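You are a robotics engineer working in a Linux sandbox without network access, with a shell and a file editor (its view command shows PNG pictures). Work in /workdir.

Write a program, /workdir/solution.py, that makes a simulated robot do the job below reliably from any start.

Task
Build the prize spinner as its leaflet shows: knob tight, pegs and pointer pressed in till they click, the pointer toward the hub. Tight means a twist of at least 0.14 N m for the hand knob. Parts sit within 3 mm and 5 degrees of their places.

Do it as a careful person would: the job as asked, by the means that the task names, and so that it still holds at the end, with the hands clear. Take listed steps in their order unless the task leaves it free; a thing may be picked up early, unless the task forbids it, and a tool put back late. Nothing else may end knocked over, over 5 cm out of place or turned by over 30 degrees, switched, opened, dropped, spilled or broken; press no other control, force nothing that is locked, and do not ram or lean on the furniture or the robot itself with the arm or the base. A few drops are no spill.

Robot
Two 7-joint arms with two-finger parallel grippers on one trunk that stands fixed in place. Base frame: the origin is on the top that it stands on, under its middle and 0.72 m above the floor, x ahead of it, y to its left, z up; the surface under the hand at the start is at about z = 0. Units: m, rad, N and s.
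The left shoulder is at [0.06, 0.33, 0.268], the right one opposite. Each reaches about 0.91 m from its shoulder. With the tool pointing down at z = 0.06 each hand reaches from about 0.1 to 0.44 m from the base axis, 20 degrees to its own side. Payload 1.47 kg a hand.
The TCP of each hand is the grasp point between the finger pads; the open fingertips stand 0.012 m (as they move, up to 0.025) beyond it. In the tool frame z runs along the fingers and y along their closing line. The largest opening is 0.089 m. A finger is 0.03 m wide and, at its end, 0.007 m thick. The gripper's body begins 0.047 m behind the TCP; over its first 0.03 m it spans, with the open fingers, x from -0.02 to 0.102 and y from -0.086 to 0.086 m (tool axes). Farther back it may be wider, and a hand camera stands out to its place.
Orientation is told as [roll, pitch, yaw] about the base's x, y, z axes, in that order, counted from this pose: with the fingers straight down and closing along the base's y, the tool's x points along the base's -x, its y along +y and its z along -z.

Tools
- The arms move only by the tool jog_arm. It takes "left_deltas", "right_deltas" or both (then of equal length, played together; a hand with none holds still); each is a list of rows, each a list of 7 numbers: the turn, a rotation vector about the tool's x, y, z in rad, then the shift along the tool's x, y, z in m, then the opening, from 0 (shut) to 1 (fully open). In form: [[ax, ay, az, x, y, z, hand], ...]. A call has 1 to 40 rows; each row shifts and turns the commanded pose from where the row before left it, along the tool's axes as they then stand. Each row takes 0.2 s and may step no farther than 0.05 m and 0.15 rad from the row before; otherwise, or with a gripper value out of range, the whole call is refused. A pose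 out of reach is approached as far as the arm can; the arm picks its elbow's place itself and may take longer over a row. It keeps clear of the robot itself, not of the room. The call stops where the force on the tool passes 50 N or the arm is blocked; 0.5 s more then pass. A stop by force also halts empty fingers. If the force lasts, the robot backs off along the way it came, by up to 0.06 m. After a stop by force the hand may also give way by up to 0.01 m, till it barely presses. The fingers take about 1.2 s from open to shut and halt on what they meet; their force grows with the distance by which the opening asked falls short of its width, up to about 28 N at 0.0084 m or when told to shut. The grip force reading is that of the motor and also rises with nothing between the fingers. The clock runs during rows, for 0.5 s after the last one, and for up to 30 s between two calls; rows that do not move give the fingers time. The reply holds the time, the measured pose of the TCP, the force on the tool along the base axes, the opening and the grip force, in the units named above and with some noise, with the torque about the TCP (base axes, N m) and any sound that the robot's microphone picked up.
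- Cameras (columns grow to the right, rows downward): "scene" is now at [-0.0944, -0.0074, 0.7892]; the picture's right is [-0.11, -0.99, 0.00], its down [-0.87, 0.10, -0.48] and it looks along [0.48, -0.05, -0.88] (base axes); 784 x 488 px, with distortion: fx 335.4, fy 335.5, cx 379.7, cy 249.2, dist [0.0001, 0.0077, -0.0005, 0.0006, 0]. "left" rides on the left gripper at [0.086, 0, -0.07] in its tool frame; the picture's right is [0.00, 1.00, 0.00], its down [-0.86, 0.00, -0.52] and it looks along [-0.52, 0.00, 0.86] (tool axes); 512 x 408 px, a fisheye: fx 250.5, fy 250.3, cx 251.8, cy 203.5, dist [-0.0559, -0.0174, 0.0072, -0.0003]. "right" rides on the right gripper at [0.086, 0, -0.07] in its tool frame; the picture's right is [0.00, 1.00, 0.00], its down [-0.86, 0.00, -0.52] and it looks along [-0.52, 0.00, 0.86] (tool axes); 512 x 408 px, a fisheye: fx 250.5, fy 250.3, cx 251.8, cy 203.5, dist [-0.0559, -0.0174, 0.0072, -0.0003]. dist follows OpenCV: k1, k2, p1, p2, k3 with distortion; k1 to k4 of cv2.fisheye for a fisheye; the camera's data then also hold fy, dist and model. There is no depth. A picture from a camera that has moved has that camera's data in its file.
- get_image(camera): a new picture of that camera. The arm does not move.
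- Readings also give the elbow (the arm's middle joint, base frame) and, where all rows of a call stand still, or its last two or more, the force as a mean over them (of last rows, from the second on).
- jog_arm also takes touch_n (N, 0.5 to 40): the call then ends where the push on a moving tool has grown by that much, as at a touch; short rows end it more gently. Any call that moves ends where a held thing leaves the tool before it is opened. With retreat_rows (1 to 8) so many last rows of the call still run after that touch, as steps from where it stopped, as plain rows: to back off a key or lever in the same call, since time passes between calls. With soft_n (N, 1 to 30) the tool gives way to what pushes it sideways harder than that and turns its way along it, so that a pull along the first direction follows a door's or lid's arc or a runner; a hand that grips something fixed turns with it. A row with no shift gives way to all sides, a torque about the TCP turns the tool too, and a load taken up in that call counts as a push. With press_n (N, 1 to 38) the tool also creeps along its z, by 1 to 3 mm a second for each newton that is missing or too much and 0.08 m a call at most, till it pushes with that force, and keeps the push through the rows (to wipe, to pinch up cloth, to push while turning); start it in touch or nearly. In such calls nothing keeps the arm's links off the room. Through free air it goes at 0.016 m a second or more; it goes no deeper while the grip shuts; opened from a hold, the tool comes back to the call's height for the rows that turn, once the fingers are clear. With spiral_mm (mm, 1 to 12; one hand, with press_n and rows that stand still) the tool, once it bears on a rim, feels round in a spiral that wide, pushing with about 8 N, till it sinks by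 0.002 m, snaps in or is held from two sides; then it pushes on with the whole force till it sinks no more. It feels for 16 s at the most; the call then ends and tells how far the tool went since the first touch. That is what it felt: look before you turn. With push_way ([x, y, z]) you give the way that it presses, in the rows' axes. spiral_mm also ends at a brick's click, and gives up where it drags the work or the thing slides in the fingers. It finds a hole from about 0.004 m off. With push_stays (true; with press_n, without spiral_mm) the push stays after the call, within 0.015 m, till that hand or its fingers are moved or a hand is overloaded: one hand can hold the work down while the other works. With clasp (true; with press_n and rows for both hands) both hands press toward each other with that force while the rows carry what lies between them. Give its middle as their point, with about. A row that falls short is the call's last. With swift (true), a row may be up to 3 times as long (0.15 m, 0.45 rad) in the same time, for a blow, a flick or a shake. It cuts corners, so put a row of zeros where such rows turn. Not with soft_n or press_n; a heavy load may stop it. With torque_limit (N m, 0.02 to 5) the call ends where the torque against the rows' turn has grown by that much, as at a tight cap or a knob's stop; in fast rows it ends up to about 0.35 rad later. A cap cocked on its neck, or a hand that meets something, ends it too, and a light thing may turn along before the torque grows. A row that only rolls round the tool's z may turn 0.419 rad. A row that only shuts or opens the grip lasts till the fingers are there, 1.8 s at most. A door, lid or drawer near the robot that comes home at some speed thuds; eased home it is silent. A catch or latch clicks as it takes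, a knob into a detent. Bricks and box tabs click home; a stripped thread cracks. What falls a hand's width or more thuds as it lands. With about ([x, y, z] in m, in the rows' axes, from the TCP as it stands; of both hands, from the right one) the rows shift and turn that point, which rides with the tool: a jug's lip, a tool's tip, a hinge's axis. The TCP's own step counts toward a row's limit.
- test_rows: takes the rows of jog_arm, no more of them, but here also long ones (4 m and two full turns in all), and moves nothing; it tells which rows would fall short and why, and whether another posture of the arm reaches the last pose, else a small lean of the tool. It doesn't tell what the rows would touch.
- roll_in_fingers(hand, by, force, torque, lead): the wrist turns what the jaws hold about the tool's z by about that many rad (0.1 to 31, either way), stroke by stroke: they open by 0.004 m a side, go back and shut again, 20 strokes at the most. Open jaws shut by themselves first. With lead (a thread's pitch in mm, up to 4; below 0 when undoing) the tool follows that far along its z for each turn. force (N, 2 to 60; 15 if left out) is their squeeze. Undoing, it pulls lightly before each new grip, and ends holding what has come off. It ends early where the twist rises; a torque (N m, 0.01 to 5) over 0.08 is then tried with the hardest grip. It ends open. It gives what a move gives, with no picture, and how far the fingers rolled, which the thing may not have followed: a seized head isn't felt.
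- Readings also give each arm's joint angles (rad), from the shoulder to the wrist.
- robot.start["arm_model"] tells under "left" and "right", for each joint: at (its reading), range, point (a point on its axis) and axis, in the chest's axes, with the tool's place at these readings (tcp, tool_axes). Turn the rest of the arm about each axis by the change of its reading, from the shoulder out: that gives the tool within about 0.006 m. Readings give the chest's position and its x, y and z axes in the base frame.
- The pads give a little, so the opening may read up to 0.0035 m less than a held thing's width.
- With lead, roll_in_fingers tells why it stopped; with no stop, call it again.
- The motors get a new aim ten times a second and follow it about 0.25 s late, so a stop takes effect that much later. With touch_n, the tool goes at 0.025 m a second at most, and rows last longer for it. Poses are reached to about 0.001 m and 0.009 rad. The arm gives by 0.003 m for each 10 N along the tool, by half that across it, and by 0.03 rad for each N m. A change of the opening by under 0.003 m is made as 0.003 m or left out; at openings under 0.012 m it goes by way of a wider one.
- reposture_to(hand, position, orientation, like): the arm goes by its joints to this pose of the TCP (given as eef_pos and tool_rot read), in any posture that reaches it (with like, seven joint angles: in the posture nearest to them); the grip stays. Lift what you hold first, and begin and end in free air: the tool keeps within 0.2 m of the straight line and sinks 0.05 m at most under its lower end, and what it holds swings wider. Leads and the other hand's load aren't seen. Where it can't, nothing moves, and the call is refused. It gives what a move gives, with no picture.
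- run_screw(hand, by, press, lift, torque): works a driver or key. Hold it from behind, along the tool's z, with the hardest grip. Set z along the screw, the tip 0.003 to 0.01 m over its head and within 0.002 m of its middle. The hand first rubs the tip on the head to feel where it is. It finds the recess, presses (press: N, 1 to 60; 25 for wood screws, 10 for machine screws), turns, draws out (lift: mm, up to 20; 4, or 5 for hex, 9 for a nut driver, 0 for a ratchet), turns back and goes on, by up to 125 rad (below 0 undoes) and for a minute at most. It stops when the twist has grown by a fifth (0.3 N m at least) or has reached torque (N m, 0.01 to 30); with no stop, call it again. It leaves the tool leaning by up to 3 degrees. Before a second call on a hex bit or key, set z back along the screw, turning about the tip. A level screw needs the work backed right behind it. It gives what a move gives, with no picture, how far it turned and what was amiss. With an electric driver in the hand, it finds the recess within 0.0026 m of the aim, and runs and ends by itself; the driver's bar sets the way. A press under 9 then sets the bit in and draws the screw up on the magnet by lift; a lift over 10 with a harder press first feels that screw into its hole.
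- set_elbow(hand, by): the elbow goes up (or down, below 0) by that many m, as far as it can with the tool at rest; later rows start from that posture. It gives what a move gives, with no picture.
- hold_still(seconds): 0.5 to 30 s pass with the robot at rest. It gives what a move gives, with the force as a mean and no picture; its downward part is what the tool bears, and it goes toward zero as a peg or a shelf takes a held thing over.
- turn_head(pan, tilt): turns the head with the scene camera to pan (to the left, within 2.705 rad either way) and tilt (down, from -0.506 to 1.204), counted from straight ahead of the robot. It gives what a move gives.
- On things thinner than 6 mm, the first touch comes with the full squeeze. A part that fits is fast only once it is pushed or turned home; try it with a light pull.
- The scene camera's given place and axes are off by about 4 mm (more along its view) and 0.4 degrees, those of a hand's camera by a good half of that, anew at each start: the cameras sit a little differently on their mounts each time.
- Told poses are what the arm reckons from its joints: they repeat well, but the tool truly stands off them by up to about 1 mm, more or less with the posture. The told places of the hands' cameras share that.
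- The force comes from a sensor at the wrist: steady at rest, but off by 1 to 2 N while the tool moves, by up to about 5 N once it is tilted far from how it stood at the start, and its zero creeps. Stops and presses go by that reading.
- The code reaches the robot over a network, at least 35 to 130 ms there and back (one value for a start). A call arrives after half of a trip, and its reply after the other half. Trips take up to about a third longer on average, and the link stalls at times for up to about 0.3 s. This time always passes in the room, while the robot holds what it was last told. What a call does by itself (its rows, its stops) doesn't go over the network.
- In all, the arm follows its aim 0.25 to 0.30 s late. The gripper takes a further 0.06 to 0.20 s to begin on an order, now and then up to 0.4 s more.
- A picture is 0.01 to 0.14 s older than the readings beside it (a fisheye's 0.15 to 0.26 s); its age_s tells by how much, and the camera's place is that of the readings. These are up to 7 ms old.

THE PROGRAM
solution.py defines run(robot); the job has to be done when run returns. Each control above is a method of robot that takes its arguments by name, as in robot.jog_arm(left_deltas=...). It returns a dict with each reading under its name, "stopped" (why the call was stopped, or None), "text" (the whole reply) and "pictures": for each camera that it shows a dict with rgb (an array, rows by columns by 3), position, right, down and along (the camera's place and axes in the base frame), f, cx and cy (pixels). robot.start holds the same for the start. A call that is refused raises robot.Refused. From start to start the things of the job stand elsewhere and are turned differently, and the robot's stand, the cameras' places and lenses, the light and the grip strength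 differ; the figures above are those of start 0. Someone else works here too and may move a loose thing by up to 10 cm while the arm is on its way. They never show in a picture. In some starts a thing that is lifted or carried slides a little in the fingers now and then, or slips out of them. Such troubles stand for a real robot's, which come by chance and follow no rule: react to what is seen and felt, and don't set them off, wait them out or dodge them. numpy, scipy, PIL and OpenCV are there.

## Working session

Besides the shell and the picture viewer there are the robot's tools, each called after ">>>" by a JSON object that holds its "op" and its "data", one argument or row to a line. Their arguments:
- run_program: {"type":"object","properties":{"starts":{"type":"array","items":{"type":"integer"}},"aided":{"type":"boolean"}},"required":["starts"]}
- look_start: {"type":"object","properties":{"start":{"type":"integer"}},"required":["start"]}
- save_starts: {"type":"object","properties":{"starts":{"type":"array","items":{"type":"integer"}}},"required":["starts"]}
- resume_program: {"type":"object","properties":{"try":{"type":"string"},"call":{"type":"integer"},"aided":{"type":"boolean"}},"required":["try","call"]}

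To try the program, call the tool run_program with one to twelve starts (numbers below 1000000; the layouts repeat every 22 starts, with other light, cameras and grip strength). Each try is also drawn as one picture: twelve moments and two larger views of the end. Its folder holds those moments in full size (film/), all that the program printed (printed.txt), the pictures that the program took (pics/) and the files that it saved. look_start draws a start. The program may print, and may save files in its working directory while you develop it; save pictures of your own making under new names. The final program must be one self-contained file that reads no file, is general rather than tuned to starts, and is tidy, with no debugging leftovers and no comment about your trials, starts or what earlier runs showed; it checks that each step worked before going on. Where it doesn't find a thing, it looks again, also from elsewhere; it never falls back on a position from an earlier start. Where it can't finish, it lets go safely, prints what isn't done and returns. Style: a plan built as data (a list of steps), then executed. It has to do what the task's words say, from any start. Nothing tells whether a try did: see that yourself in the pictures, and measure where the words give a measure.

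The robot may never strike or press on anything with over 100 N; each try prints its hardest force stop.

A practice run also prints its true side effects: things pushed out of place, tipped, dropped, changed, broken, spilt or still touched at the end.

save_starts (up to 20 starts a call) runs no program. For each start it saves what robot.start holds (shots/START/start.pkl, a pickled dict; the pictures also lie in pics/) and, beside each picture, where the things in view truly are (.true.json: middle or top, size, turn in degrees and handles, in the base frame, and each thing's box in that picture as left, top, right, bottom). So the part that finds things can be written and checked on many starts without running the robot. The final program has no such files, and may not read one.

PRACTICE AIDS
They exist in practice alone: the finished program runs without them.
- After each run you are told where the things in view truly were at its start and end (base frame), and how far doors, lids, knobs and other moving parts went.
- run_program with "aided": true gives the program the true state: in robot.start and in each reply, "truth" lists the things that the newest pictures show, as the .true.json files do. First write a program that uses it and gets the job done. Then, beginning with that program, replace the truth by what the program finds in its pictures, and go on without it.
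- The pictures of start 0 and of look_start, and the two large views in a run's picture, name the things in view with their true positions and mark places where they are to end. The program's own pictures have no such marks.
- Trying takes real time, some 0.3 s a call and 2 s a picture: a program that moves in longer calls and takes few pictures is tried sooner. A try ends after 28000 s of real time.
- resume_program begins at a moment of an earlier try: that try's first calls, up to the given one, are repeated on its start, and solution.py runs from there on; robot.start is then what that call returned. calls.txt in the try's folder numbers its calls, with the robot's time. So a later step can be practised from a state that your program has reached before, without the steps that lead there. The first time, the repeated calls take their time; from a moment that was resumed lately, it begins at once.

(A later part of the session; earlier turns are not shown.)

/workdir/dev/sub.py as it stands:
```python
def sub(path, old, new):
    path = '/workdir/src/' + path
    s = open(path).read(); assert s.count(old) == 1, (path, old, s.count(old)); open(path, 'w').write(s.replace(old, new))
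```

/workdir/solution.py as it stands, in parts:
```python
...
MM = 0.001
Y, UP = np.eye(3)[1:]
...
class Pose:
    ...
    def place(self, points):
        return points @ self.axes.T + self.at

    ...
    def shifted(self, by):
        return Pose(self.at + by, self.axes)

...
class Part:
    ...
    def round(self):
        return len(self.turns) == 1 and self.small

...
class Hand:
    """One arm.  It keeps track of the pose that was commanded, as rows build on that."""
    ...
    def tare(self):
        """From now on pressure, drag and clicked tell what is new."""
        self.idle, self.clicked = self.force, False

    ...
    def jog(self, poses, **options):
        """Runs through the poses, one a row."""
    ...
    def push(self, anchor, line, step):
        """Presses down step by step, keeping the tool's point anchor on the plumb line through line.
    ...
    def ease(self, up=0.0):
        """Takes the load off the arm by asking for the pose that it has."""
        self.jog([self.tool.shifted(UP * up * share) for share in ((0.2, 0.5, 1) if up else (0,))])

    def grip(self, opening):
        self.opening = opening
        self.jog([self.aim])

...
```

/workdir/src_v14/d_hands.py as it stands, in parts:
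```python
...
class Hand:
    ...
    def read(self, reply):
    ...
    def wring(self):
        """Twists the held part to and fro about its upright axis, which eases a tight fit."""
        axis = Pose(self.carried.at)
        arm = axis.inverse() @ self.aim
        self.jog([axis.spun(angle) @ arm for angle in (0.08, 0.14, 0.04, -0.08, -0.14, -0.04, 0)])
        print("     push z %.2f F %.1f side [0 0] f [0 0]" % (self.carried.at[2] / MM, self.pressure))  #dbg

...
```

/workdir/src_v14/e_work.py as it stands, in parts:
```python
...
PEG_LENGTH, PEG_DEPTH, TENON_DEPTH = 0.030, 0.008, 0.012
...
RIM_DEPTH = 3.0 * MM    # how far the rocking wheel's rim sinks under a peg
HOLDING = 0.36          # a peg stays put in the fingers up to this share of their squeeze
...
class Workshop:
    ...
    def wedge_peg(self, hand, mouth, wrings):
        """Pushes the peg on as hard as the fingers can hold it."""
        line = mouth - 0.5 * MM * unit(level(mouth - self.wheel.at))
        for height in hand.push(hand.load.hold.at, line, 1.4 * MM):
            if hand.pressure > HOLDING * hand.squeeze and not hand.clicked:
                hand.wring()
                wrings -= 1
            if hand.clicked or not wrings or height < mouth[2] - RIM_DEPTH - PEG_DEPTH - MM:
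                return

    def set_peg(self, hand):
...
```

>>> {"op": "run_program", "data": {
  "starts": [1069,1070,1071,1072,1073,1074,1075,1076,1077,1078,1079,1080]
}}

```text
start 1069: the program ran to its end; ended at 1025 s after 619 calls; force stops 0; side effects: none; picture: runs/089_start1069/film.png
truly, at the start (base frame, m): spinner plinth middle [0.318, -0.079, 0.055], turned -91.0 degrees; axle collar middle [0.249, 0.327, 0.019], turned -91.0 degrees; thrust bearing middle [0.248, 0.252, 0.017], turned -91.0 degrees; thick washer middle [0.379, -0.398, 0.022], turned -91.0 degrees; painted wheel middle [0.421, 0.273, 0.026], turned -91.0 degrees; wheel peg middle [0.236, -0.223, 0.029], turned -1.0 degrees; wheel peg middle [0.236, -0.281, 0.029], turned -1.0 degrees; wheel peg middle [0.235, -0.339, 0.029], turned -1.0 degrees; wheel peg middle [0.234, -0.397, 0.029], turned -1.0 degrees; wheel peg middle [0.296, -0.223, 0.029], turned -1.0 degrees; wheel peg middle [0.296, -0.281, 0.029], turned -1.0 degrees; wheel peg middle [0.295, -0.339, 0.029], turned -1.0 degrees; wheel peg middle [0.294, -0.397, 0.029], turned -1.0 degrees; hand knob middle [0.38, -0.32, 0.023], turned -1.0 degrees; wheel pointer middle [0.38, -0.24, 0.046], turned -91.0 degrees; spinner board middle [0.359, -0.029, 0.013], turned -91.0 degrees
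truly, at the end (base frame, m): spinner plinth middle [0.318, -0.08, 0.055], turned -91.0 degrees; thick washer middle [0.293, -0.079, 0.088], turned -146.0 degrees; painted wheel middle [0.293, -0.079, 0.072], turned -92.0 degrees; wheel peg middle [0.219, -0.046, 0.076], turned -94.0 degrees; wheel peg middle [0.218, -0.107, 0.075], turned -26.0 degrees; wheel peg middle [0.26, -0.152, 0.076], turned 24.0 degrees; wheel peg middle [0.366, -0.112, 0.075], turned 142.0 degrees; wheel peg middle [0.326, -0.005, 0.075], turned -172.0 degrees; wheel peg middle [0.321, -0.154, 0.075], turned 65.0 degrees; wheel peg middle [0.368, -0.05, 0.075], turned 161.0 degrees; wheel peg middle [0.264, -0.004, 0.075], turned -85.0 degrees; hand knob middle [0.293, -0.079, 0.102], turned 95.0 degrees; wheel pointer middle [0.399, -0.08, 0.056], turned -94.0 degrees; spinner board middle [0.359, -0.03, 0.013], turned -91.0 degrees; leaflet middle [0.632, -0.27, 0.133], turned -90.0 degrees; leaflet middle [0.632, 0.17, 0.133], turned -90.0 degrees
The spinner is built.

start 1070: the program ran to its end; ended at 1028 s after 641 calls; force stops 0; side effects: none; picture: runs/089_start1070/film.png
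truly, at the start (base frame, m): spinner plinth middle [0.313, -0.085, 0.055], turned -90.0 degrees; axle collar middle [0.235, 0.319, 0.019], turned -90.0 degrees; thrust bearing middle [0.236, 0.244, 0.017], turned -90.0 degrees; thick washer middle [0.381, -0.403, 0.022], turned -90.0 degrees; painted wheel middle [0.408, 0.268, 0.026], turned -90.0 degrees; wheel peg middle [0.235, -0.231, 0.029], turned 0.0 degrees; wheel peg middle [0.235, -0.289, 0.029], turned 0.0 degrees; wheel peg middle [0.236, -0.347, 0.029], turned 0.0 degrees; wheel peg middle [0.236, -0.405, 0.029], turned 0.0 degrees; wheel peg middle [0.295, -0.231, 0.029], turned 0.0 degrees; wheel peg middle [0.295, -0.289, 0.029], turned 0.0 degrees; wheel peg middle [0.296, -0.347, 0.029], turned 0.0 degrees; wheel peg middle [0.296, -0.405, 0.029], turned 0.0 degrees; hand knob middle [0.38, -0.325, 0.023], turned 0.0 degrees; wheel pointer middle [0.378, -0.245, 0.046], turned -90.0 degrees; spinner board middle [0.353, -0.035, 0.013], turned -90.0 degrees
truly, at the end (base frame, m): spinner plinth middle [0.314, -0.086, 0.055], turned -89.0 degrees; thick washer middle [0.289, -0.086, 0.088], turned -145.0 degrees; painted wheel middle [0.289, -0.086, 0.072], turned -90.0 degrees; wheel peg middle [0.215, -0.055, 0.075], turned -99.0 degrees; wheel peg middle [0.258, -0.16, 0.076], turned 24.0 degrees; wheel peg middle [0.214, -0.116, 0.076], turned 25.0 degrees; wheel peg middle [0.363, -0.117, 0.075], turned 145.0 degrees; wheel peg middle [0.32, -0.011, 0.076], turned -159.0 degrees; wheel peg middle [0.319, -0.16, 0.076], turned 67.0 degrees; wheel peg middle [0.363, -0.055, 0.075], turned 174.0 degrees; wheel peg middle [0.258, -0.012, 0.075], turned -82.0 degrees; hand knob middle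 [0.289, -0.086, 0.102], turned 97.0 degrees; wheel pointer middle [0.395, -0.085, 0.056], turned -88.0 degrees; spinner board middle [0.353, -0.035, 0.013], turned -90.0 degrees; leaflet middle [0.632, 0.22, 0.133], turned -90.0 degrees; leaflet middle [0.634, -0.247, 0.133], turned -90.0 degrees
The spinner is built.

start 1071: the program ran to its end; ended at 1008 s after 583 calls; force stops 0; side effects: none; picture: runs/089_start1071/film.png
truly, at the start (base frame, m): spinner plinth middle [0.3, -0.087, 0.055], turned -91.0 degrees; axle collar middle [0.234, 0.32, 0.019], turned -91.0 degrees; thrust bearing middle [0.233, 0.245, 0.017], turned -91.0 degrees; thick washer middle [0.358, -0.406, 0.022], turned -91.0 degrees; painted wheel middle [0.406, 0.264, 0.026], turned -91.0 degrees; wheel peg middle [0.217, -0.23, 0.029], turned -1.0 degrees; wheel peg middle [0.216, -0.288, 0.029], turned -1.0 degrees; wheel peg middle [0.215, -0.346, 0.029], turned -1.0 degrees; wheel peg middle [0.213, -0.404, 0.029], turned -1.0 degrees; wheel peg middle [0.277, -0.231, 0.029], turned -1.0 degrees; wheel peg middle [0.276, -0.289, 0.029], turned -1.0 degrees; wheel peg middle [0.275, -0.347, 0.029], turned -1.0 degrees; wheel peg middle [0.273, -0.405, 0.029], turned -1.0 degrees; hand knob middle [0.36, -0.328, 0.023], turned -1.0 degrees; wheel pointer middle [0.36, -0.248, 0.046], turned -91.0 degrees; spinner board middle [0.342, -0.038, 0.013], turned -91.0 degrees
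truly, at the end (base frame, m): spinner plinth middle [0.299, -0.086, 0.055], turned -91.0 degrees; thick washer middle [0.274, -0.086, 0.088], turned -143.0 degrees; painted wheel middle [0.274, -0.085, 0.072], turned -92.0 degrees; wheel peg middle [0.201, -0.052, 0.075], turned -123.0 degrees; wheel peg middle [0.199, -0.114, 0.076], turned -28.0 degrees; wheel peg middle [0.308, -0.012, 0.076], turned -146.0 degrees; wheel peg middle [0.348, -0.119, 0.076], turned 143.0 degrees; wheel peg middle [0.246, -0.01, 0.076], turned -139.0 degrees; wheel peg middle [0.241, -0.159, 0.076], turned 20.0 degrees; wheel peg middle [0.303, -0.161, 0.075], turned 61.0 degrees; wheel peg middle [0.35, -0.057, 0.076], turned -173.0 degrees; hand knob middle [0.274, -0.086, 0.102], turned 98.0 degrees; wheel pointer middle [0.381, -0.089, 0.056], turned -89.0 degrees; spinner board middle [0.342, -0.038, 0.013], turned -91.0 degrees; leaflet middle [0.632, -0.27, 0.133], turned -90.0 degrees; leaflet middle [0.632, 0.17, 0.133], turned -90.0 degrees
The spinner is built.

start 1072: the program ran to its end; ended at 1168 s after 751 calls; force stops 0; side effects: none; picture: runs/089_start1072/film.png
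truly, at the start (base frame, m): spinner plinth middle [0.301, -0.074, 0.055], turned -91.0 degrees; axle collar middle [0.234, 0.332, 0.019], turned -91.0 degrees; thrust bearing middle [0.232, 0.257, 0.017], turned -91.0 degrees; thick washer middle [0.36, -0.393, 0.022], turned -91.0 degrees; painted wheel middle [0.406, 0.277, 0.026], turned -91.0 degrees; wheel peg middle [0.218, -0.217, 0.029], turned -1.0 degrees; wheel peg middle [0.217, -0.275, 0.029], turned -1.0 degrees; wheel peg middle [0.216, -0.333, 0.029], turned -1.0 degrees; wheel peg middle [0.215, -0.391, 0.029], turned -1.0 degrees; wheel peg middle [0.278, -0.219, 0.029], turned -1.0 degrees; wheel peg middle [0.277, -0.277, 0.029], turned -1.0 degrees; wheel peg middle [0.276, -0.335, 0.029], turned -1.0 degrees; wheel peg middle [0.275, -0.393, 0.029], turned -1.0 degrees; hand knob middle [0.361, -0.315, 0.023], turned -1.0 degrees; wheel pointer middle [0.361, -0.235, 0.046], turned -91.0 degrees; spinner board middle [0.342, -0.025, 0.013], turned -91.0 degrees
truly, at the end (base frame, m): spinner plinth middle [0.301, -0.075, 0.055], turned -91.0 degrees; thick washer middle [0.277, -0.074, 0.088], turned -144.0 degrees; painted wheel middle [0.277, -0.074, 0.072], turned -90.0 degrees; wheel peg middle [0.202, -0.043, 0.076], turned -96.0 degrees; wheel peg middle [0.246, -0.149, 0.075], turned 21.0 degrees; wheel peg middle [0.202, -0.105, 0.075], turned -21.0 degrees; wheel peg middle [0.351, -0.105, 0.075], turned 143.0 degrees; wheel peg middle [0.352, -0.043, 0.076], turned 132.0 degrees; wheel peg middle [0.308, 0.001, 0.076], turned -160.0 degrees; wheel peg middle [0.307, -0.149, 0.076], turned 68.0 degrees; wheel peg middle [0.246, 0.0, 0.076], turned -85.0 degrees; hand knob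 middle [0.276, -0.074, 0.102], turned 96.0 degrees; wheel pointer middle [0.383, -0.076, 0.056], turned -89.0 degrees; spinner board middle [0.342, -0.025, 0.013], turned -91.0 degrees; leaflet middle [0.627, -0.279, 0.133], turned -90.0 degrees; leaflet middle [0.632, 0.17, 0.133], turned -90.0 degrees
The spinner is built.

start 1073: the program ran to its end; ended at 1102 s after 646 calls; force stops 0; side effects: none; picture: runs/089_start1073/film.png
truly, at the start (base frame, m): spinner plinth middle [0.313, -0.079, 0.055], turned -91.0 degrees; axle collar middle [0.243, 0.327, 0.019], turned -91.0 degrees; thrust bearing middle [0.242, 0.252, 0.017], turned -91.0 degrees; thick washer middle [0.374, -0.398, 0.022], turned -91.0 degrees; painted wheel middle [0.415, 0.273, 0.026], turned -91.0 degrees; wheel peg middle [0.231, -0.223, 0.029], turned -1.0 degrees; wheel peg middle [0.23, -0.281, 0.029], turned -1.0 degrees; wheel peg middle [0.229, -0.339, 0.029], turned -1.0 degrees; wheel peg middle [0.229, -0.397, 0.029], turned -1.0 degrees; wheel peg middle [0.291, -0.224, 0.029], turned -1.0 degrees; wheel peg middle [0.29, -0.282, 0.029], turned -1.0 degrees; wheel peg middle [0.289, -0.34, 0.029], turned -1.0 degrees; wheel peg middle [0.289, -0.398, 0.029], turned -1.0 degrees; hand knob middle [0.375, -0.32, 0.023], turned -1.0 degrees; wheel pointer middle [0.374, -0.24, 0.046], turned -91.0 degrees; spinner board middle [0.353, -0.03, 0.013], turned -91.0 degrees
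truly, at the end (base frame, m): spinner plinth middle [0.313, -0.079, 0.055], turned -91.0 degrees; thick washer middle [0.288, -0.079, 0.088], turned -145.0 degrees; painted wheel middle [0.288, -0.078, 0.072], turned -91.0 degrees; wheel peg middle [0.259, -0.003, 0.075], turned -142.0 degrees; wheel peg middle [0.256, -0.152, 0.076], turned 20.0 degrees; wheel peg middle [0.214, -0.046, 0.076], turned -64.0 degrees; wheel peg middle [0.362, -0.111, 0.076], turned 142.0 degrees; wheel peg middle [0.363, -0.049, 0.075], turned 142.0 degrees; wheel peg middle [0.213, -0.108, 0.076], turned -24.0 degrees; wheel peg middle [0.317, -0.153, 0.076], turned 77.0 degrees; wheel peg middle [0.32, -0.005, 0.076], turned -130.0 degrees; hand knob middle [0.288, -0.079, 0.102], turned 96.0 degrees; wheel pointer middle [0.394, -0.081, 0.056], turned -89.0 degrees; spinner board middle [0.353, -0.03, 0.013], turned -91.0 degrees; leaflet middle [0.632, -0.27, 0.133], turned -90.0 degrees; leaflet middle [0.632, 0.17, 0.133], turned -90.0 degrees
The spinner is built.

start 1074: the program ran to its end; ended at 976 s after 580 calls; force stops 0; side effects: none; picture: runs/089_start1074/film.png
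truly, at the start (base frame, m): spinner plinth middle [0.3, -0.078, 0.055], turned -89.0 degrees; axle collar middle [0.218, 0.325, 0.019], turned -89.0 degrees; thrust bearing middle [0.219, 0.25, 0.017], turned -89.0 degrees; thick washer middle [0.371, -0.395, 0.022], turned -89.0 degrees; painted wheel middle [0.392, 0.276, 0.026], turned -89.0 degrees; wheel peg middle [0.223, -0.225, 0.029], turned 1.0 degrees; wheel peg middle [0.224, -0.283, 0.029], turned 1.0 degrees; wheel peg middle [0.225, -0.341, 0.029], turned 1.0 degrees; wheel peg middle [0.226, -0.399, 0.029], turned 1.0 degrees; wheel peg middle [0.283, -0.224, 0.029], turned 1.0 degrees; wheel peg middle [0.284, -0.282, 0.029], turned 1.0 degrees; wheel peg middle [0.285, -0.34, 0.029], turned 1.0 degrees; wheel peg middle [0.286, -0.398, 0.029], turned 1.0 degrees; hand knob middle [0.369, -0.317, 0.023], turned 1.0 degrees; wheel pointer middle [0.366, -0.237, 0.046], turned -89.0 degrees; spinner board middle [0.339, -0.028, 0.013], turned -89.0 degrees
truly, at the end (base frame, m): spinner plinth middle [0.3, -0.079, 0.055], turned -89.0 degrees; thick washer middle [0.275, -0.079, 0.088], turned -146.0 degrees; painted wheel middle [0.275, -0.079, 0.072], turned -89.0 degrees; wheel peg middle [0.244, -0.005, 0.076], turned -140.0 degrees; wheel peg middle [0.246, -0.153, 0.075], turned 20.0 degrees; wheel peg middle [0.202, -0.111, 0.076], turned -2.0 degrees; wheel peg middle [0.35, -0.109, 0.075], turned 144.0 degrees; wheel peg middle [0.349, -0.047, 0.076], turned 154.0 degrees; wheel peg middle [0.201, -0.049, 0.075], turned -67.0 degrees; wheel peg middle [0.307, -0.153, 0.077], turned 71.0 degrees; wheel peg middle [0.305, -0.004, 0.075], turned -127.0 degrees; hand knob middle [0.275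, -0.079, 0.102], turned 101.0 degrees; wheel pointer middle [0.382, -0.077, 0.056], turned -89.0 degrees; spinner board middle [0.339, -0.028, 0.013], turned -89.0 degrees; leaflet middle [0.63, -0.273, 0.133], turned -88.0 degrees; leaflet middle [0.632, 0.17, 0.133], turned -90.0 degrees
The spinner is built.

start 1075: the program ran to its end; ended at 1154 s after 736 calls; force stops 0; side effects: none; picture: runs/089_start1075/film.png
truly, at the start (base frame, m): spinner plinth middle [0.308, -0.078, 0.055], turned -91.0 degrees; axle collar middle [0.242, 0.328, 0.019], turned -91.0 degrees; thrust bearing middle [0.241, 0.253, 0.017], turned -91.0 degrees; thick washer middle [0.366, -0.398, 0.022], turned -91.0 degrees; painted wheel middle [0.414, 0.272, 0.026], turned -91.0 degrees; wheel peg middle [0.225, -0.221, 0.029], turned -1.0 degrees; wheel peg middle [0.224, -0.279, 0.029], turned -1.0 degrees; wheel peg middle [0.222, -0.337, 0.029], turned -1.0 degrees; wheel peg middle [0.221, -0.395, 0.029], turned -1.0 degrees; wheel peg middle [0.285, -0.223, 0.029], turned -1.0 degrees; wheel peg middle [0.284, -0.281, 0.029], turned -1.0 degrees; wheel peg middle [0.282, -0.339, 0.029], turned -1.0 degrees; wheel peg middle [0.281, -0.397, 0.029], turned -1.0 degrees; hand knob middle [0.368, -0.32, 0.023], turned -1.0 degrees; wheel pointer middle [0.368, -0.24, 0.046], turned -91.0 degrees; spinner board middle [0.349, -0.029, 0.013], turned -91.0 degrees
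truly, at the end (base frame, m): spinner plinth middle [0.307, -0.079, 0.055], turned -91.0 degrees; thick washer middle [0.283, -0.079, 0.088], turned -142.0 degrees; painted wheel middle [0.283, -0.079, 0.072], turned -92.0 degrees; wheel peg middle [0.254, -0.003, 0.076], turned -143.0 degrees; wheel peg middle [0.25, -0.152, 0.075], turned 20.0 degrees; wheel peg middle [0.209, -0.046, 0.075], turned -65.0 degrees; wheel peg middle [0.357, -0.112, 0.075], turned 142.0 degrees; wheel peg middle [0.358, -0.05, 0.076], turned 129.0 degrees; wheel peg middle [0.207, -0.107, 0.076], turned -25.0 degrees; wheel peg middle [0.311, -0.154, 0.076], turned 66.0 degrees; wheel peg middle [0.316, -0.005, 0.076], turned -130.0 degrees; hand knob middle [0.282, -0.079, 0.102], turned 96.0 degrees; wheel pointer middle [0.389, -0.081, 0.056], turned -90.0 degrees; spinner board middle [0.349, -0.03, 0.013], turned -91.0 degrees; leaflet middle [0.632, 0.22, 0.133], turned -90.0 degrees; leaflet middle [0.632, -0.22, 0.133], turned -90.0 degrees
The spinner is built.

start 1076: the program ran to its end; ended at 946 s after 571 calls; force stops 0; side effects: none; picture: runs/089_start1076/film.png
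truly, at the start (base frame, m): spinner plinth middle [0.311, -0.09, 0.055], turned -90.0 degrees; axle collar middle [0.236, 0.316, 0.019], turned -90.0 degrees; thrust bearing middle [0.236, 0.241, 0.017], turned -90.0 degrees; thick washer middle [0.376, -0.408, 0.022], turned -90.0 degrees; painted wheel middle [0.409, 0.263, 0.026], turned -90.0 degrees; wheel peg middle [0.231, -0.234, 0.029], turned 0.0 degrees; wheel peg middle [0.231, -0.292, 0.029], turned 0.0 degrees; wheel peg middle [0.231, -0.35, 0.029], turned 0.0 degrees; wheel peg middle [0.231, -0.408, 0.029], turned 0.0 degrees; wheel peg middle [0.291, -0.235, 0.029], turned 0.0 degrees; wheel peg middle [0.291, -0.293, 0.029], turned 0.0 degrees; wheel peg middle [0.291, -0.351, 0.029], turned 0.0 degrees; wheel peg middle [0.291, -0.409, 0.029], turned 0.0 degrees; hand knob middle [0.376, -0.33, 0.023], turned 0.0 degrees; wheel pointer middle [0.375, -0.25, 0.046], turned -90.0 degrees; spinner board middle [0.351, -0.04, 0.013], turned -90.0 degrees
truly, at the end (base frame, m): spinner plinth middle [0.311, -0.09, 0.055], turned -90.0 degrees; thick washer middle [0.286, -0.09, 0.088], turned -146.0 degrees; painted wheel middle [0.286, -0.09, 0.072], turned -91.0 degrees; wheel peg middle [0.319, -0.016, 0.075], turned 174.0 degrees; wheel peg middle [0.212, -0.119, 0.076], turned -23.0 degrees; wheel peg middle [0.213, -0.058, 0.075], turned -45.0 degrees; wheel peg middle [0.36, -0.122, 0.075], turned 145.0 degrees; wheel peg middle [0.257, -0.015, 0.076], turned -118.0 degrees; wheel peg middle [0.316, -0.164, 0.075], turned 69.0 degrees; wheel peg middle [0.254, -0.163, 0.075], turned 47.0 degrees; wheel peg middle [0.362, -0.06, 0.076], turned -173.0 degrees; hand knob middle [0.286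, -0.09, 0.102], turned 104.0 degrees; wheel pointer middle [0.393, -0.09, 0.056], turned -90.0 degrees; spinner board middle [0.351, -0.04, 0.013], turned -90.0 degrees; leaflet middle [0.632, -0.27, 0.133], turned -90.0 degrees; leaflet middle [0.632, 0.17, 0.133], turned -90.0 degrees
The spinner is built.

start 1077: the program ran to its end; ended at 1134 s after 717 calls; force stops 0; side effects: none; picture: runs/089_start1077/film.png
truly, at the start (base frame, m): spinner plinth middle [0.294, -0.077, 0.055], turned -91.0 degrees; axle collar middle [0.227, 0.33, 0.019], turned -91.0 degrees; thrust bearing middle [0.226, 0.255, 0.017], turned -91.0 degrees; thick washer middle [0.353, -0.396, 0.022], turned -91.0 degrees; painted wheel middle [0.399, 0.274, 0.026], turned -91.0 degrees; wheel peg middle [0.212, -0.22, 0.029], turned -1.0 degrees; wheel peg middle [0.21, -0.278, 0.029], turned -1.0 degrees; wheel peg middle [0.209, -0.336, 0.029], turned -1.0 degrees; wheel peg middle [0.208, -0.394, 0.029], turned -1.0 degrees; wheel peg middle [0.272, -0.221, 0.029], turned -1.0 degrees; wheel peg middle [0.27, -0.279, 0.029], turned -1.0 degrees; wheel peg middle [0.269, -0.337, 0.029], turned -1.0 degrees; wheel peg middle [0.268, -0.395, 0.029], turned -1.0 degrees; hand knob middle [0.355, -0.318, 0.023], turned -1.0 degrees; wheel pointer middle [0.355, -0.238, 0.046], turned -91.0 degrees; spinner board middle [0.335, -0.027, 0.013], turned -91.0 degrees
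truly, at the end (base frame, m): spinner plinth middle [0.294, -0.077, 0.055], turned -91.0 degrees; thick washer middle [0.269, -0.076, 0.088], turned -144.0 degrees; painted wheel middle [0.269, -0.076, 0.072], turned -91.0 degrees; wheel peg middle [0.301, -0.002, 0.075], turned 174.0 degrees; wheel peg middle [0.238, -0.15, 0.076], turned 22.0 degrees; wheel peg middle [0.195, -0.045, 0.076], turned -64.0 degrees; wheel peg middle [0.344, -0.108, 0.075], turned 143.0 degrees; wheel peg middle [0.344, -0.046, 0.075], turned 134.0 degrees; wheel peg middle [0.195, -0.106, 0.076], turned -23.0 degrees; wheel peg middle [0.299, -0.151, 0.076], turned 70.0 degrees; wheel peg middle [0.24, -0.002, 0.076], turned -85.0 degrees; hand knob middle [0.269, -0.077, 0.102], turned 41.0 degrees; wheel pointer middle [0.376, -0.078, 0.056], turned -91.0 degrees; spinner board middle [0.335, -0.028, 0.013], turned -91.0 degrees; leaflet middle [0.631, -0.281, 0.133], turned -92.0 degrees; leaflet middle [0.632, 0.17, 0.133], turned -90.0 degrees
The spinner is built.

start 1078: the program ran to its end; ended at 1078 s after 636 calls; force stops 0; side effects: none; picture: runs/089_start1078/film.png
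truly, at the start (base frame, m): spinner plinth middle [0.304, -0.084, 0.055], turned -91.0 degrees; axle collar middle [0.233, 0.322, 0.019], turned -91.0 degrees; thrust bearing middle [0.232, 0.247, 0.017], turned -91.0 degrees; thick washer middle [0.366, -0.402, 0.022], turned -91.0 degrees; painted wheel middle [0.405, 0.268, 0.026], turned -91.0 degrees; wheel peg middle [0.222, -0.228, 0.029], turned -1.0 degrees; wheel peg middle [0.222, -0.286, 0.029], turned -1.0 degrees; wheel peg middle [0.221, -0.344, 0.029], turned -1.0 degrees; wheel peg middle [0.221, -0.402, 0.029], turned -1.0 degrees; wheel peg middle [0.282, -0.228, 0.029], turned -1.0 degrees; wheel peg middle [0.282, -0.286, 0.029], turned -1.0 degrees; wheel peg middle [0.281, -0.344, 0.029], turned -1.0 degrees; wheel peg middle [0.281, -0.402, 0.029], turned -1.0 degrees; hand knob middle [0.367, -0.324, 0.023], turned -1.0 degrees; wheel pointer middle [0.366, -0.244, 0.046], turned -91.0 degrees; spinner board middle [0.344, -0.034, 0.013], turned -91.0 degrees
truly, at the end (base frame, m): spinner plinth middle [0.303, -0.084, 0.055], turned -91.0 degrees; thick washer middle [0.279, -0.083, 0.088], turned -133.0 degrees; painted wheel middle [0.279, -0.083, 0.072], turned -91.0 degrees; wheel peg middle [0.204, -0.112, 0.075], turned -51.0 degrees; wheel peg middle [0.246, -0.157, 0.076], turned 21.0 degrees; wheel peg middle [0.205, -0.05, 0.076], turned -57.0 degrees; wheel peg middle [0.353, -0.116, 0.075], turned 143.0 degrees; wheel peg middle [0.312, -0.009, 0.076], turned -170.0 degrees; wheel peg middle [0.307, -0.158, 0.075], turned 67.0 degrees; wheel peg middle [0.354, -0.054, 0.076], turned 161.0 degrees; wheel peg middle [0.25, -0.008, 0.075], turned -85.0 degrees; hand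 knob middle [0.278, -0.083, 0.102], turned 98.0 degrees; wheel pointer middle [0.385, -0.085, 0.056], turned -90.0 degrees; spinner board middle [0.344, -0.034, 0.013], turned -91.0 degrees; leaflet middle [0.626, -0.291, 0.133], turned -92.0 degrees; leaflet middle [0.632, 0.17, 0.133], turned -90.0 degrees
The spinner is built.

start 1079: the program ran to its end; ended at 986 s after 602 calls; force stops 0; side effects: none; picture: runs/089_start1079/film.png
truly, at the start (base frame, m): spinner plinth middle [0.296, -0.073, 0.055], turned -91.0 degrees; axle collar middle [0.229, 0.334, 0.019], turned -91.0 degrees; thrust bearing middle [0.227, 0.259, 0.017], turned -91.0 degrees; thick washer middle [0.354, -0.392, 0.022], turned -91.0 degrees; painted wheel middle [0.401, 0.278, 0.026], turned -91.0 degrees; wheel peg middle [0.213, -0.216, 0.029], turned -1.0 degrees; wheel peg middle [0.211, -0.274, 0.029], turned -1.0 degrees; wheel peg middle [0.21, -0.332, 0.029], turned -1.0 degrees; wheel peg middle [0.209, -0.39, 0.029], turned -1.0 degrees; wheel peg middle [0.273, -0.217, 0.029], turned -1.0 degrees; wheel peg middle [0.271, -0.275, 0.029], turned -1.0 degrees; wheel peg middle [0.27, -0.333, 0.029], turned -1.0 degrees; wheel peg middle [0.269, -0.391, 0.029], turned -1.0 degrees; hand knob middle [0.356, -0.314, 0.023], turned -1.0 degrees; wheel pointer middle [0.356, -0.234, 0.046], turned -91.0 degrees; leaflet middle [0.626, -0.294, 0.133], turned -90.0 degrees
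truly, at the end (base frame, m): spinner plinth middle [0.295, -0.073, 0.055], turned -91.0 degrees; thick washer middle [0.27, -0.072, 0.088], turned -143.0 degrees; painted wheel middle [0.27, -0.072, 0.072], turned -91.0 degrees; wheel peg middle [0.303, 0.003, 0.076], turned 172.0 degrees; wheel peg middle [0.238, -0.145, 0.075], turned 17.0 degrees; wheel peg middle [0.197, -0.039, 0.075], turned -64.0 degrees; wheel peg middle [0.344, -0.104, 0.076], turned 142.0 degrees; wheel peg middle [0.345, -0.042, 0.075], turned 133.0 degrees; wheel peg middle [0.195, -0.101, 0.076], turned -26.0 degrees; wheel peg middle [0.3, -0.147, 0.075], turned 69.0 degrees; wheel peg middle [0.241, 0.003, 0.075], turned -86.0 degrees; hand knob middle [0.27, -0.072, 0.102], turned 96.0 degrees; wheel pointer middle [0.377, -0.075, 0.056], turned -90.0 degrees; spinner board middle [0.337, -0.024, 0.013], turned -91.0 degrees; leaflet middle [0.626, -0.294, 0.133], turned -90.0 degrees; leaflet middle [0.632, 0.17, 0.133], turned -90.0 degrees
The spinner is built.

start 1080: the program ran to its end; ended at 1137 s after 706 calls; force stops 0; side effects: none; picture: runs/089_start1080/film.png
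truly, at the start (base frame, m): spinner plinth middle [0.323, -0.092, 0.055], turned -90.0 degrees; axle collar middle [0.249, 0.313, 0.019], turned -90.0 degrees; thrust bearing middle [0.249, 0.238, 0.017], turned -90.0 degrees; thick washer middle [0.388, -0.41, 0.022], turned -90.0 degrees; painted wheel middle [0.422, 0.261, 0.026], turned -90.0 degrees; wheel peg middle [0.243, -0.237, 0.029], turned 0.0 degrees; wheel peg middle [0.243, -0.295, 0.029], turned 0.0 degrees; wheel peg middle [0.243, -0.353, 0.029], turned 0.0 degrees; wheel peg middle [0.243, -0.411, 0.029], turned 0.0 degrees; wheel peg middle [0.303, -0.237, 0.029], turned 0.0 degrees; wheel peg middle [0.303, -0.295, 0.029], turned 0.0 degrees; wheel peg middle [0.303, -0.353, 0.029], turned 0.0 degrees; wheel peg middle [0.303, -0.411, 0.029], turned 0.0 degrees; hand knob middle [0.388, -0.332, 0.023], turned 0.0 degrees; wheel pointer middle [0.387, -0.252, 0.046], turned -90.0 degrees; spinner board middle [0.364, -0.042, 0.013], turned -90.0 degrees
truly, at the end (base frame, m): spinner plinth middle [0.323, -0.092, 0.055], turned -90.0 degrees; thick washer middle [0.298, -0.092, 0.088], turned -149.0 degrees; painted wheel middle [0.298, -0.092, 0.072], turned -91.0 degrees; wheel peg middle [0.225, -0.06, 0.075], turned -91.0 degrees; wheel peg middle [0.267, -0.166, 0.076], turned 21.0 degrees; wheel peg middle [0.224, -0.122, 0.075], turned -18.0 degrees; wheel peg middle [0.373, -0.124, 0.076], turned 143.0 degrees; wheel peg middle [0.373, -0.062, 0.076], turned 156.0 degrees; wheel peg middle [0.328, -0.166, 0.075], turned 68.0 degrees; wheel peg middle [0.268, -0.017, 0.076], turned -96.0 degrees; wheel peg middle [0.33, -0.018, 0.076], turned -128.0 degrees; hand knob middle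 [0.298, -0.092, 0.102], turned 96.0 degrees; wheel pointer middle [0.405, -0.093, 0.056], turned -91.0 degrees; spinner board middle [0.364, -0.042, 0.013], turned -90.0 degrees; leaflet middle [0.632, -0.27, 0.133], turned -90.0 degrees; leaflet middle [0.632, 0.17, 0.133], turned -90.0 degrees
The spinner is built.
```

```bash
cd /workdir; cmp solution.py final_v14.py && echo same; cmp solution.py runs/089_start1074/solution.py && echo "same as run"; for d in runs/089_start*; do echo "$d: $(grep -v '^$' $d/printed.txt | tr '\n' '|' | cut -c1-200)"; done; awk '$1>=180 && $1<=262 {printf "%s:%s:%s ", $1,$2,substr($4,1,4)}' runs/089_start1074/calls.txt; echo; tail -2 runs/089_start1074/calls.txt; ls runs/089_start1074/pics/*.png | xargs -n1 basename | sed -n '38,56p' | tr '\n' ' '
```

```text
same
same as run
runs/089_start1069: The spinner is built.|
runs/089_start1070: The spinner is built.|
runs/089_start1071: The spinner is built.|
runs/089_start1072: The spinner is built.|
runs/089_start1073: The spinner is built.|
runs/089_start1074: The spinner is built.|
runs/089_start1075: The spinner is built.|
runs/089_start1076: The spinner is built.|
runs/089_start1077: The spinner is built.|
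runs/089_start1078: The spinner is built.|
runs/089_start1079: The spinner is built.|
runs/089_start1080: The spinner is built.|
180:251.9:jog_ 181:252.9:jog_ 182:317.2:roll 183:318.2:jog_ 184:320.6:jog_ 185:321.7:jog_ 186:386.6:roll 187:387.6:jog_ 188:390.0:jog_ 189:391.0:jog_ 190:417.1:roll 191:418.5:jog_ 192:419.3:jog_ 193:420.1:jog_ 194:421.3:jog_ 195:422.3:jog_ 196:423.7:jog_ 197:424.2:get_ 198:427.2:jog_ 199:427.7:get_ 200:432.4:jog_ 201:432.9:get_ 202:442.0:jog_ 203:443.0:jog_ 204:445.2:jog_ 205:446.0:jog_ 206:446.5:get_ 207:448.2:jog_ 208:449.0:jog_ 209:451.4:jog_ 210:452.8:jog_ 211:453.3:get_ 212:454.9:jog_ 213:457.9:jog_ 214:458.9:jog_ 215:459.4:get_ 216:460.8:jog_ 217:462.0:jog_ 218:464.8:jog_ 219:465.6:jog_ 220:466.4:jog_ 221:467.2:jog_ 222:468.0:jog_ 223:468.8:jog_ 224:469.6:jog_ 225:470.4:jog_ 226:471.2:jog_ 227:473.2:jog_ 228:474.4:jog_ 229:475.9:jog_ 230:478.7:jog_ 231:480.3:jog_ 232:481.5:jog_ 233:482.0:get_ 234:484.3:jog_ 235:484.8:get_ 236:492.7:jog_ 237:493.7:jog_ 238:496.2:jog_ 239:497.0:jog_ 240:497.5:get_ 241:499.2:jog_ 242:500.0:jog_ 243:502.4:jog_ 244:503.9:jog_ 245:504.4:get_ 246:506.0:jog_ 247:508.4:jog_ 248:509.4:jog_ 249:509.9:get_ 250:511.2:jog_ 251:512.4:jog_ 252:515.2:jog_ 253:516.0:jog_ 254:516.8:jog_ 255:517.6:jog_ 256:518.5:jog_ 257:519.2:jog_ 258:520.0:jog_ 259:520.9:jog_ 260:522.9:jog_ 261:523.7:jog_ 262:524.5:jog_ 
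579 973.5 s get_image
580 976.4 s jog_arm
186_right.png 192_right.png 197_right.png 202_right.png 232_right.png 234_right.png 236_right.png 242_right.png 247_right.png 251_right.png 270_right.png 272_right.png 278_right.png 283_right.png 287_right.png 307_right.png 309_right.png 315_right.png 320_right.png 
```

View /workdir/runs/089_start1074/film.png

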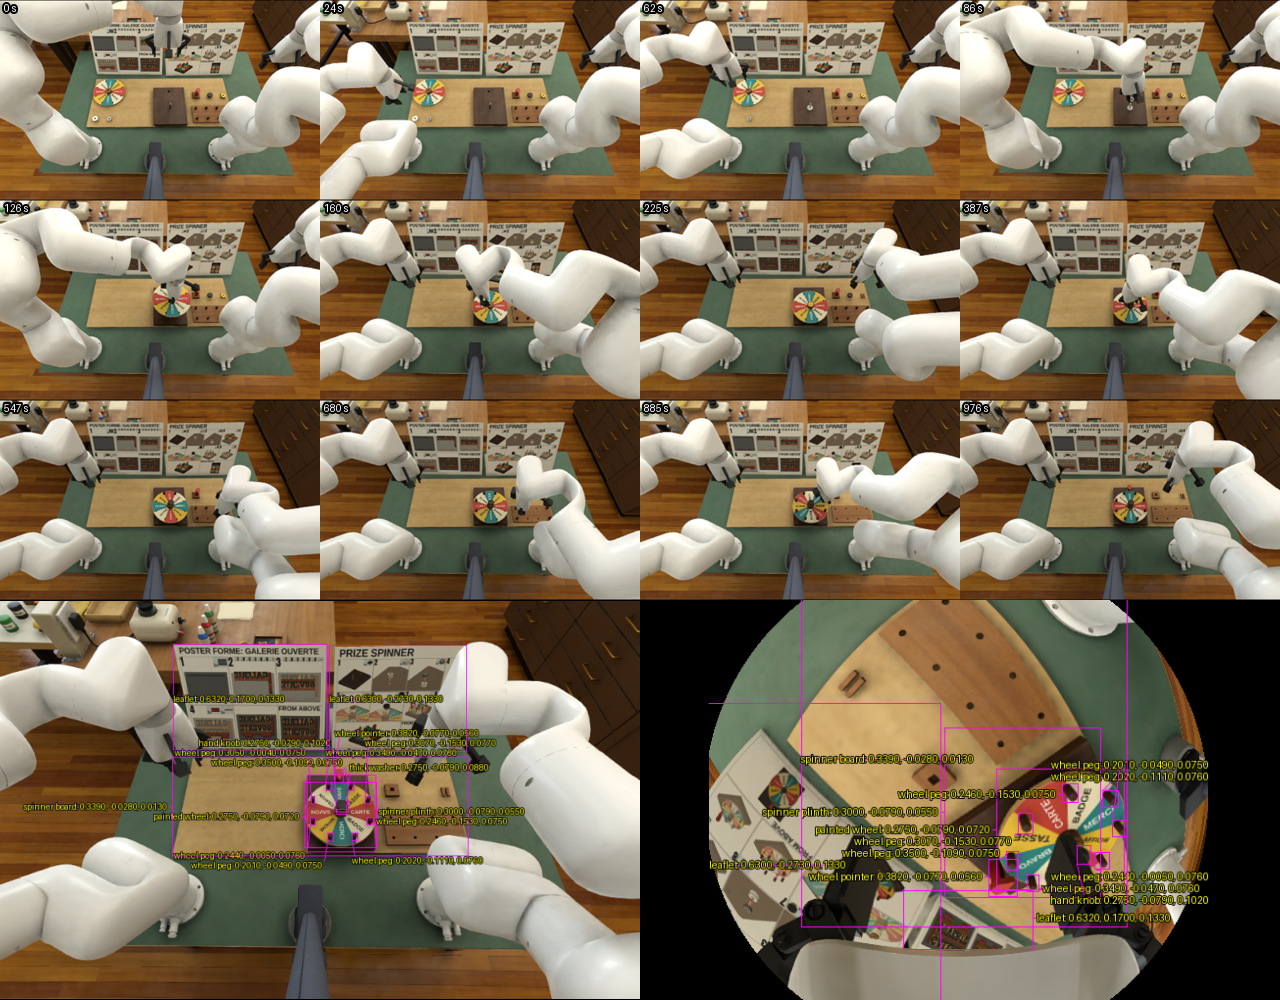

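```bash
cd /workdir && cp final_v14.py solution.py && cat >> solution.py <<'E'


def run(robot):
    def show(tag):
        rep = robot.get_image(camera="right")
        print(tag, [(t["name"].split()[-1], t["centre"], t.get("tilt")) for t in rep["truth"]
                    if t["centre"][2] > 0.06 and ("peg" in t["name"] or "painted" in t["name"])])
    print([l for l in robot.start["text"].splitlines() if l.startswith(("heard", "right_ft", "right_eef", "right_grip"))])
    hand = Hand(robot, "right")
    hand.opening = 0.0
    show("after call")
    hand.ease()
    hand.tare()
    show("eased")
    for k in range(4):
        hand.jog([hand.aim.shifted(UP * 0.7 * MM)])
        print(" pull", round(hand.tool.at[2] / MM, 1), round(hand.force[2], 1))
    show("pulled")
    hand.ease()
    hand.grip(0.016)
    show("released")
E
```

```text
(no output)
```

>>> {"op": "resume_program", "data": {
  "try": "089_start1074",
  "call": 227,
  "aided": true
}}

```text
start 1074: the program ran to its end; ended at 480 s after 11 calls; force stops 0; side effects: none; picture: runs/090_start1074/film.png
truly, at the start (base frame, m): spinner plinth middle [0.3, -0.078, 0.055], turned -89.0 degrees; axle collar middle [0.218, 0.325, 0.019], turned -89.0 degrees; thrust bearing middle [0.219, 0.25, 0.017], turned -89.0 degrees; thick washer middle [0.371, -0.395, 0.022], turned -89.0 degrees; painted wheel middle [0.392, 0.276, 0.026], turned -89.0 degrees; wheel peg middle [0.223, -0.225, 0.029], turned 1.0 degrees; wheel peg middle [0.224, -0.283, 0.029], turned 1.0 degrees; wheel peg middle [0.225, -0.341, 0.029], turned 1.0 degrees; wheel peg middle [0.226, -0.399, 0.029], turned 1.0 degrees; wheel peg middle [0.283, -0.224, 0.029], turned 1.0 degrees; wheel peg middle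 [0.284, -0.282, 0.029], turned 1.0 degrees; wheel peg middle [0.285, -0.34, 0.029], turned 1.0 degrees; wheel peg middle [0.286, -0.398, 0.029], turned 1.0 degrees; hand knob middle [0.369, -0.317, 0.023], turned 1.0 degrees; wheel pointer middle [0.366, -0.237, 0.046], turned -89.0 degrees; spinner board middle [0.339, -0.028, 0.013], turned -89.0 degrees
truly, at the end (base frame, m): spinner plinth middle [0.3, -0.078, 0.055], turned -89.0 degrees; axle collar middle [0.275, -0.079, 0.043], turned -106.0 degrees; thrust bearing middle [0.275, -0.078, 0.054], turned -98.0 degrees; thick washer middle [0.275, -0.078, 0.088], turned -144.0 degrees; painted wheel middle [0.275, -0.078, 0.072], turned -88.0 degrees; wheel peg middle [0.223, -0.225, 0.029], turned 1.0 degrees; wheel peg middle [0.224, -0.283, 0.029], turned 1.0 degrees; wheel peg middle [0.225, -0.341, 0.029], turned 1.0 degrees; wheel peg middle [0.226, -0.399, 0.029], turned 1.0 degrees; wheel peg middle [0.283, -0.224, 0.029], turned 1.0 degrees; wheel peg middle [0.284, -0.282, 0.029], turned 1.0 degrees; wheel peg middle [0.308, -0.152, 0.076], turned 73.0 degrees; wheel peg middle [0.286, -0.398, 0.029], turned 1.0 degrees; hand knob middle [0.275, -0.079, 0.102], turned 101.0 degrees; wheel pointer middle [0.366, -0.237, 0.046], turned -89.0 degrees; spinner board middle [0.339, -0.028, 0.013], turned -89.0 degrees
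['right_eef_pos: [0.3077, -0.1492, 0.0959]', 'right_ft_force: [-0.3, 0.0, 4.5]', 'right_grip_force: 27.7', 'heard: snap']
after call [('wheel', [0.275, -0.079, 0.073], 2), ('peg', [0.309, -0.152, 0.074], 3)]
eased [('wheel', [0.275, -0.079, 0.073], 2), ('peg', [0.309, -0.152, 0.074], 3)]
 pull 95.9 4.8
 pull 95.9 2.8
 pull 96.1 1.1
 pull 96.1 1.1
pulled [('wheel', [0.275, -0.079, 0.073], 2), ('peg', [0.308, -0.152, 0.074], 3)]
released [('wheel', [0.275, -0.078, 0.072], 0), ('peg', [0.308, -0.152, 0.076], 1)]
```

```bash
cd /workdir && cp final_v14.py solution.py; cat $(ls -d runs/*_start1074 | tail -1)/printed.txt | cut -c1-400
```

```text
['right_eef_pos: [0.3077, -0.1492, 0.0959]', 'right_ft_force: [-0.3, 0.0, 4.5]', 'right_grip_force: 27.7', 'heard: snap']
after call [('wheel', [0.275, -0.079, 0.073], 2), ('peg', [0.309, -0.152, 0.074], 3)]
eased [('wheel', [0.275, -0.079, 0.073], 2), ('peg', [0.309, -0.152, 0.074], 3)]
 pull 95.9 4.8
 pull 95.9 2.8
 pull 96.1 1.1
 pull 96.1 1.1
pulled [('wheel', [0.275, -0.079, 0.073], 2), ('peg', [0.308, -0.152, 0.074], 3)]
released [('wheel', [0.275, -0.078, 0.072], 0), ('peg', [0.308, -0.152, 0.076], 1)]
```

```bash
cd /workdir && cp final_v14.py solution.py && cat >> solution.py <<'E'


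def run(robot):
    def show(tag):
        rep = robot.get_image(camera="right")
        print(tag, [(t["name"].split()[-1], t["centre"], t.get("tilt")) for t in rep["truth"]
                    if t["centre"][2] > 0.06 and ("peg" in t["name"] or "painted" in t["name"])])
    hand = Hand(robot, "right")
    hand.opening = 0.0
    hand.idle = np.zeros(3)
    anchor = UP * 0.037
    line = hand.tool.place(anchor)
    print("start", round(line[2] / MM, 2), hand.pressure)
    steps = hand.push(anchor, line, 1.4 * MM)
    for k in range(4):
        height = next(steps)
        print(" push", round(height / MM, 2), round(hand.pressure, 1), hand.clicked)
        show("   ")
        if hand.pressure > 10:
            break
    hand.ease(2.5 * MM)
    for k in range(5):
        hand.jog([hand.aim.shifted(UP * 1.2 * MM)])
        print(" pull", round(hand.tool.place(anchor)[2] / MM, 2), round(hand.pressure, 1))
        if hand.pressure < -3:
            break
    show("pulled")
    hand.ease()
    hand.grip(0.016)
    show("released")
E
```

```text
(no output)
```

>>> {"op": "resume_program", "data": {
  "try": "089_start1074",
  "call": 227,
  "aided": true
}}

```text
start 1074: the program ran to its end; ended at 483 s after 16 calls; force stops 0; side effects: none; picture: runs/091_start1074/film.png
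truly, at the start (base frame, m): spinner plinth middle [0.3, -0.078, 0.055], turned -89.0 degrees; axle collar middle [0.218, 0.325, 0.019], turned -89.0 degrees; thrust bearing middle [0.219, 0.25, 0.017], turned -89.0 degrees; thick washer middle [0.371, -0.395, 0.022], turned -89.0 degrees; painted wheel middle [0.392, 0.276, 0.026], turned -89.0 degrees; wheel peg middle [0.223, -0.225, 0.029], turned 1.0 degrees; wheel peg middle [0.224, -0.283, 0.029], turned 1.0 degrees; wheel peg middle [0.225, -0.341, 0.029], turned 1.0 degrees; wheel peg middle [0.226, -0.399, 0.029], turned 1.0 degrees; wheel peg middle [0.283, -0.224, 0.029], turned 1.0 degrees; wheel peg middle [0.284, -0.282, 0.029], turned 1.0 degrees; wheel peg middle [0.285, -0.34, 0.029], turned 1.0 degrees; wheel peg middle [0.286, -0.398, 0.029], turned 1.0 degrees; hand knob middle [0.369, -0.317, 0.023], turned 1.0 degrees; wheel pointer middle [0.366, -0.237, 0.046], turned -89.0 degrees; spinner board middle [0.339, -0.028, 0.013], turned -89.0 degrees
truly, at the end (base frame, m): spinner plinth middle [0.3, -0.078, 0.055], turned -89.0 degrees; thick washer middle [0.275, -0.079, 0.088], turned -144.0 degrees; painted wheel middle [0.275, -0.079, 0.072], turned -88.0 degrees; wheel peg middle [0.223, -0.225, 0.029], turned 1.0 degrees; wheel peg middle [0.224, -0.283, 0.029], turned 1.0 degrees; wheel peg middle [0.225, -0.341, 0.029], turned 1.0 degrees; wheel peg middle [0.226, -0.399, 0.029], turned 1.0 degrees; wheel peg middle [0.283, -0.224, 0.029], turned 1.0 degrees; wheel peg middle [0.284, -0.282, 0.029], turned 1.0 degrees; wheel peg middle [0.308, -0.152, 0.075], turned 73.0 degrees; wheel peg middle [0.286, -0.398, 0.029], turned 1.0 degrees; hand knob middle [0.275, -0.079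, 0.102], turned 101.0 degrees; wheel pointer middle [0.366, -0.237, 0.046], turned -89.0 degrees; spinner board middle [0.339, -0.028, 0.013], turned -89.0 degrees; leaflet middle [0.63, -0.273, 0.133], turned -88.0 degrees; leaflet middle [0.632, 0.17, 0.133], turned -90.0 degrees
start 59.3 4.5
 push 58.4 7.2 False
    [('wheel', [0.275, -0.079, 0.073], 2), ('peg', [0.31, -0.151, 0.073], 3)]
 push 57.62 7.3 False
    [('wheel', [0.275, -0.079, 0.073], 2), ('peg', [0.309, -0.151, 0.072], 3)]
 push 57.22 10.4 False
    [('wheel', [0.275, -0.079, 0.073], 2), ('peg', [0.31, -0.151, 0.072], 3)]
 pull 57.72 0.7
 pull 59.6 0.1
 pull 60.4 -0.3
 pull 61.9 -0.3
 pull 62.8 -0.5
pulled [('wheel', [0.275, -0.079, 0.073], 1), ('peg', [0.309, -0.152, 0.077], 3)]
released [('wheel', [0.275, -0.079, 0.072], 0), ('peg', [0.308, -0.152, 0.075], 3)]
```

```bash
cd /workdir && cp final_v14.py solution.py
```

```text
(no output)
```

```bash
cd /workdir && python3 - <<'E'
exec(open('/workdir/dev/sub.py').read())
sub('e_work.py', '''        """Pushes the peg on as hard as the fingers can hold it."""
''', '''        """Pushes the peg on, through its click to the bottom of the hole, as hard as the fingers can hold it."""
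''')
sub('e_work.py', '''            if hand.pressure > HOLDING * hand.squeeze and not hand.clicked:
                hand.wring()
                wrings -= 1
            if hand.clicked or not wrings or height < mouth[2] - RIM_DEPTH - PEG_DEPTH - MM:
                return
''', '''            if hand.pressure > HOLDING * hand.squeeze:
                if hand.clicked:
                    return
                hand.wring()
                wrings -= 1
            if not (wrings or hand.clicked) or height < mouth[2] - RIM_DEPTH - PEG_DEPTH - MM:
                return
''')
E
sh dev/build.sh
```

```text
2082 solution.py
```

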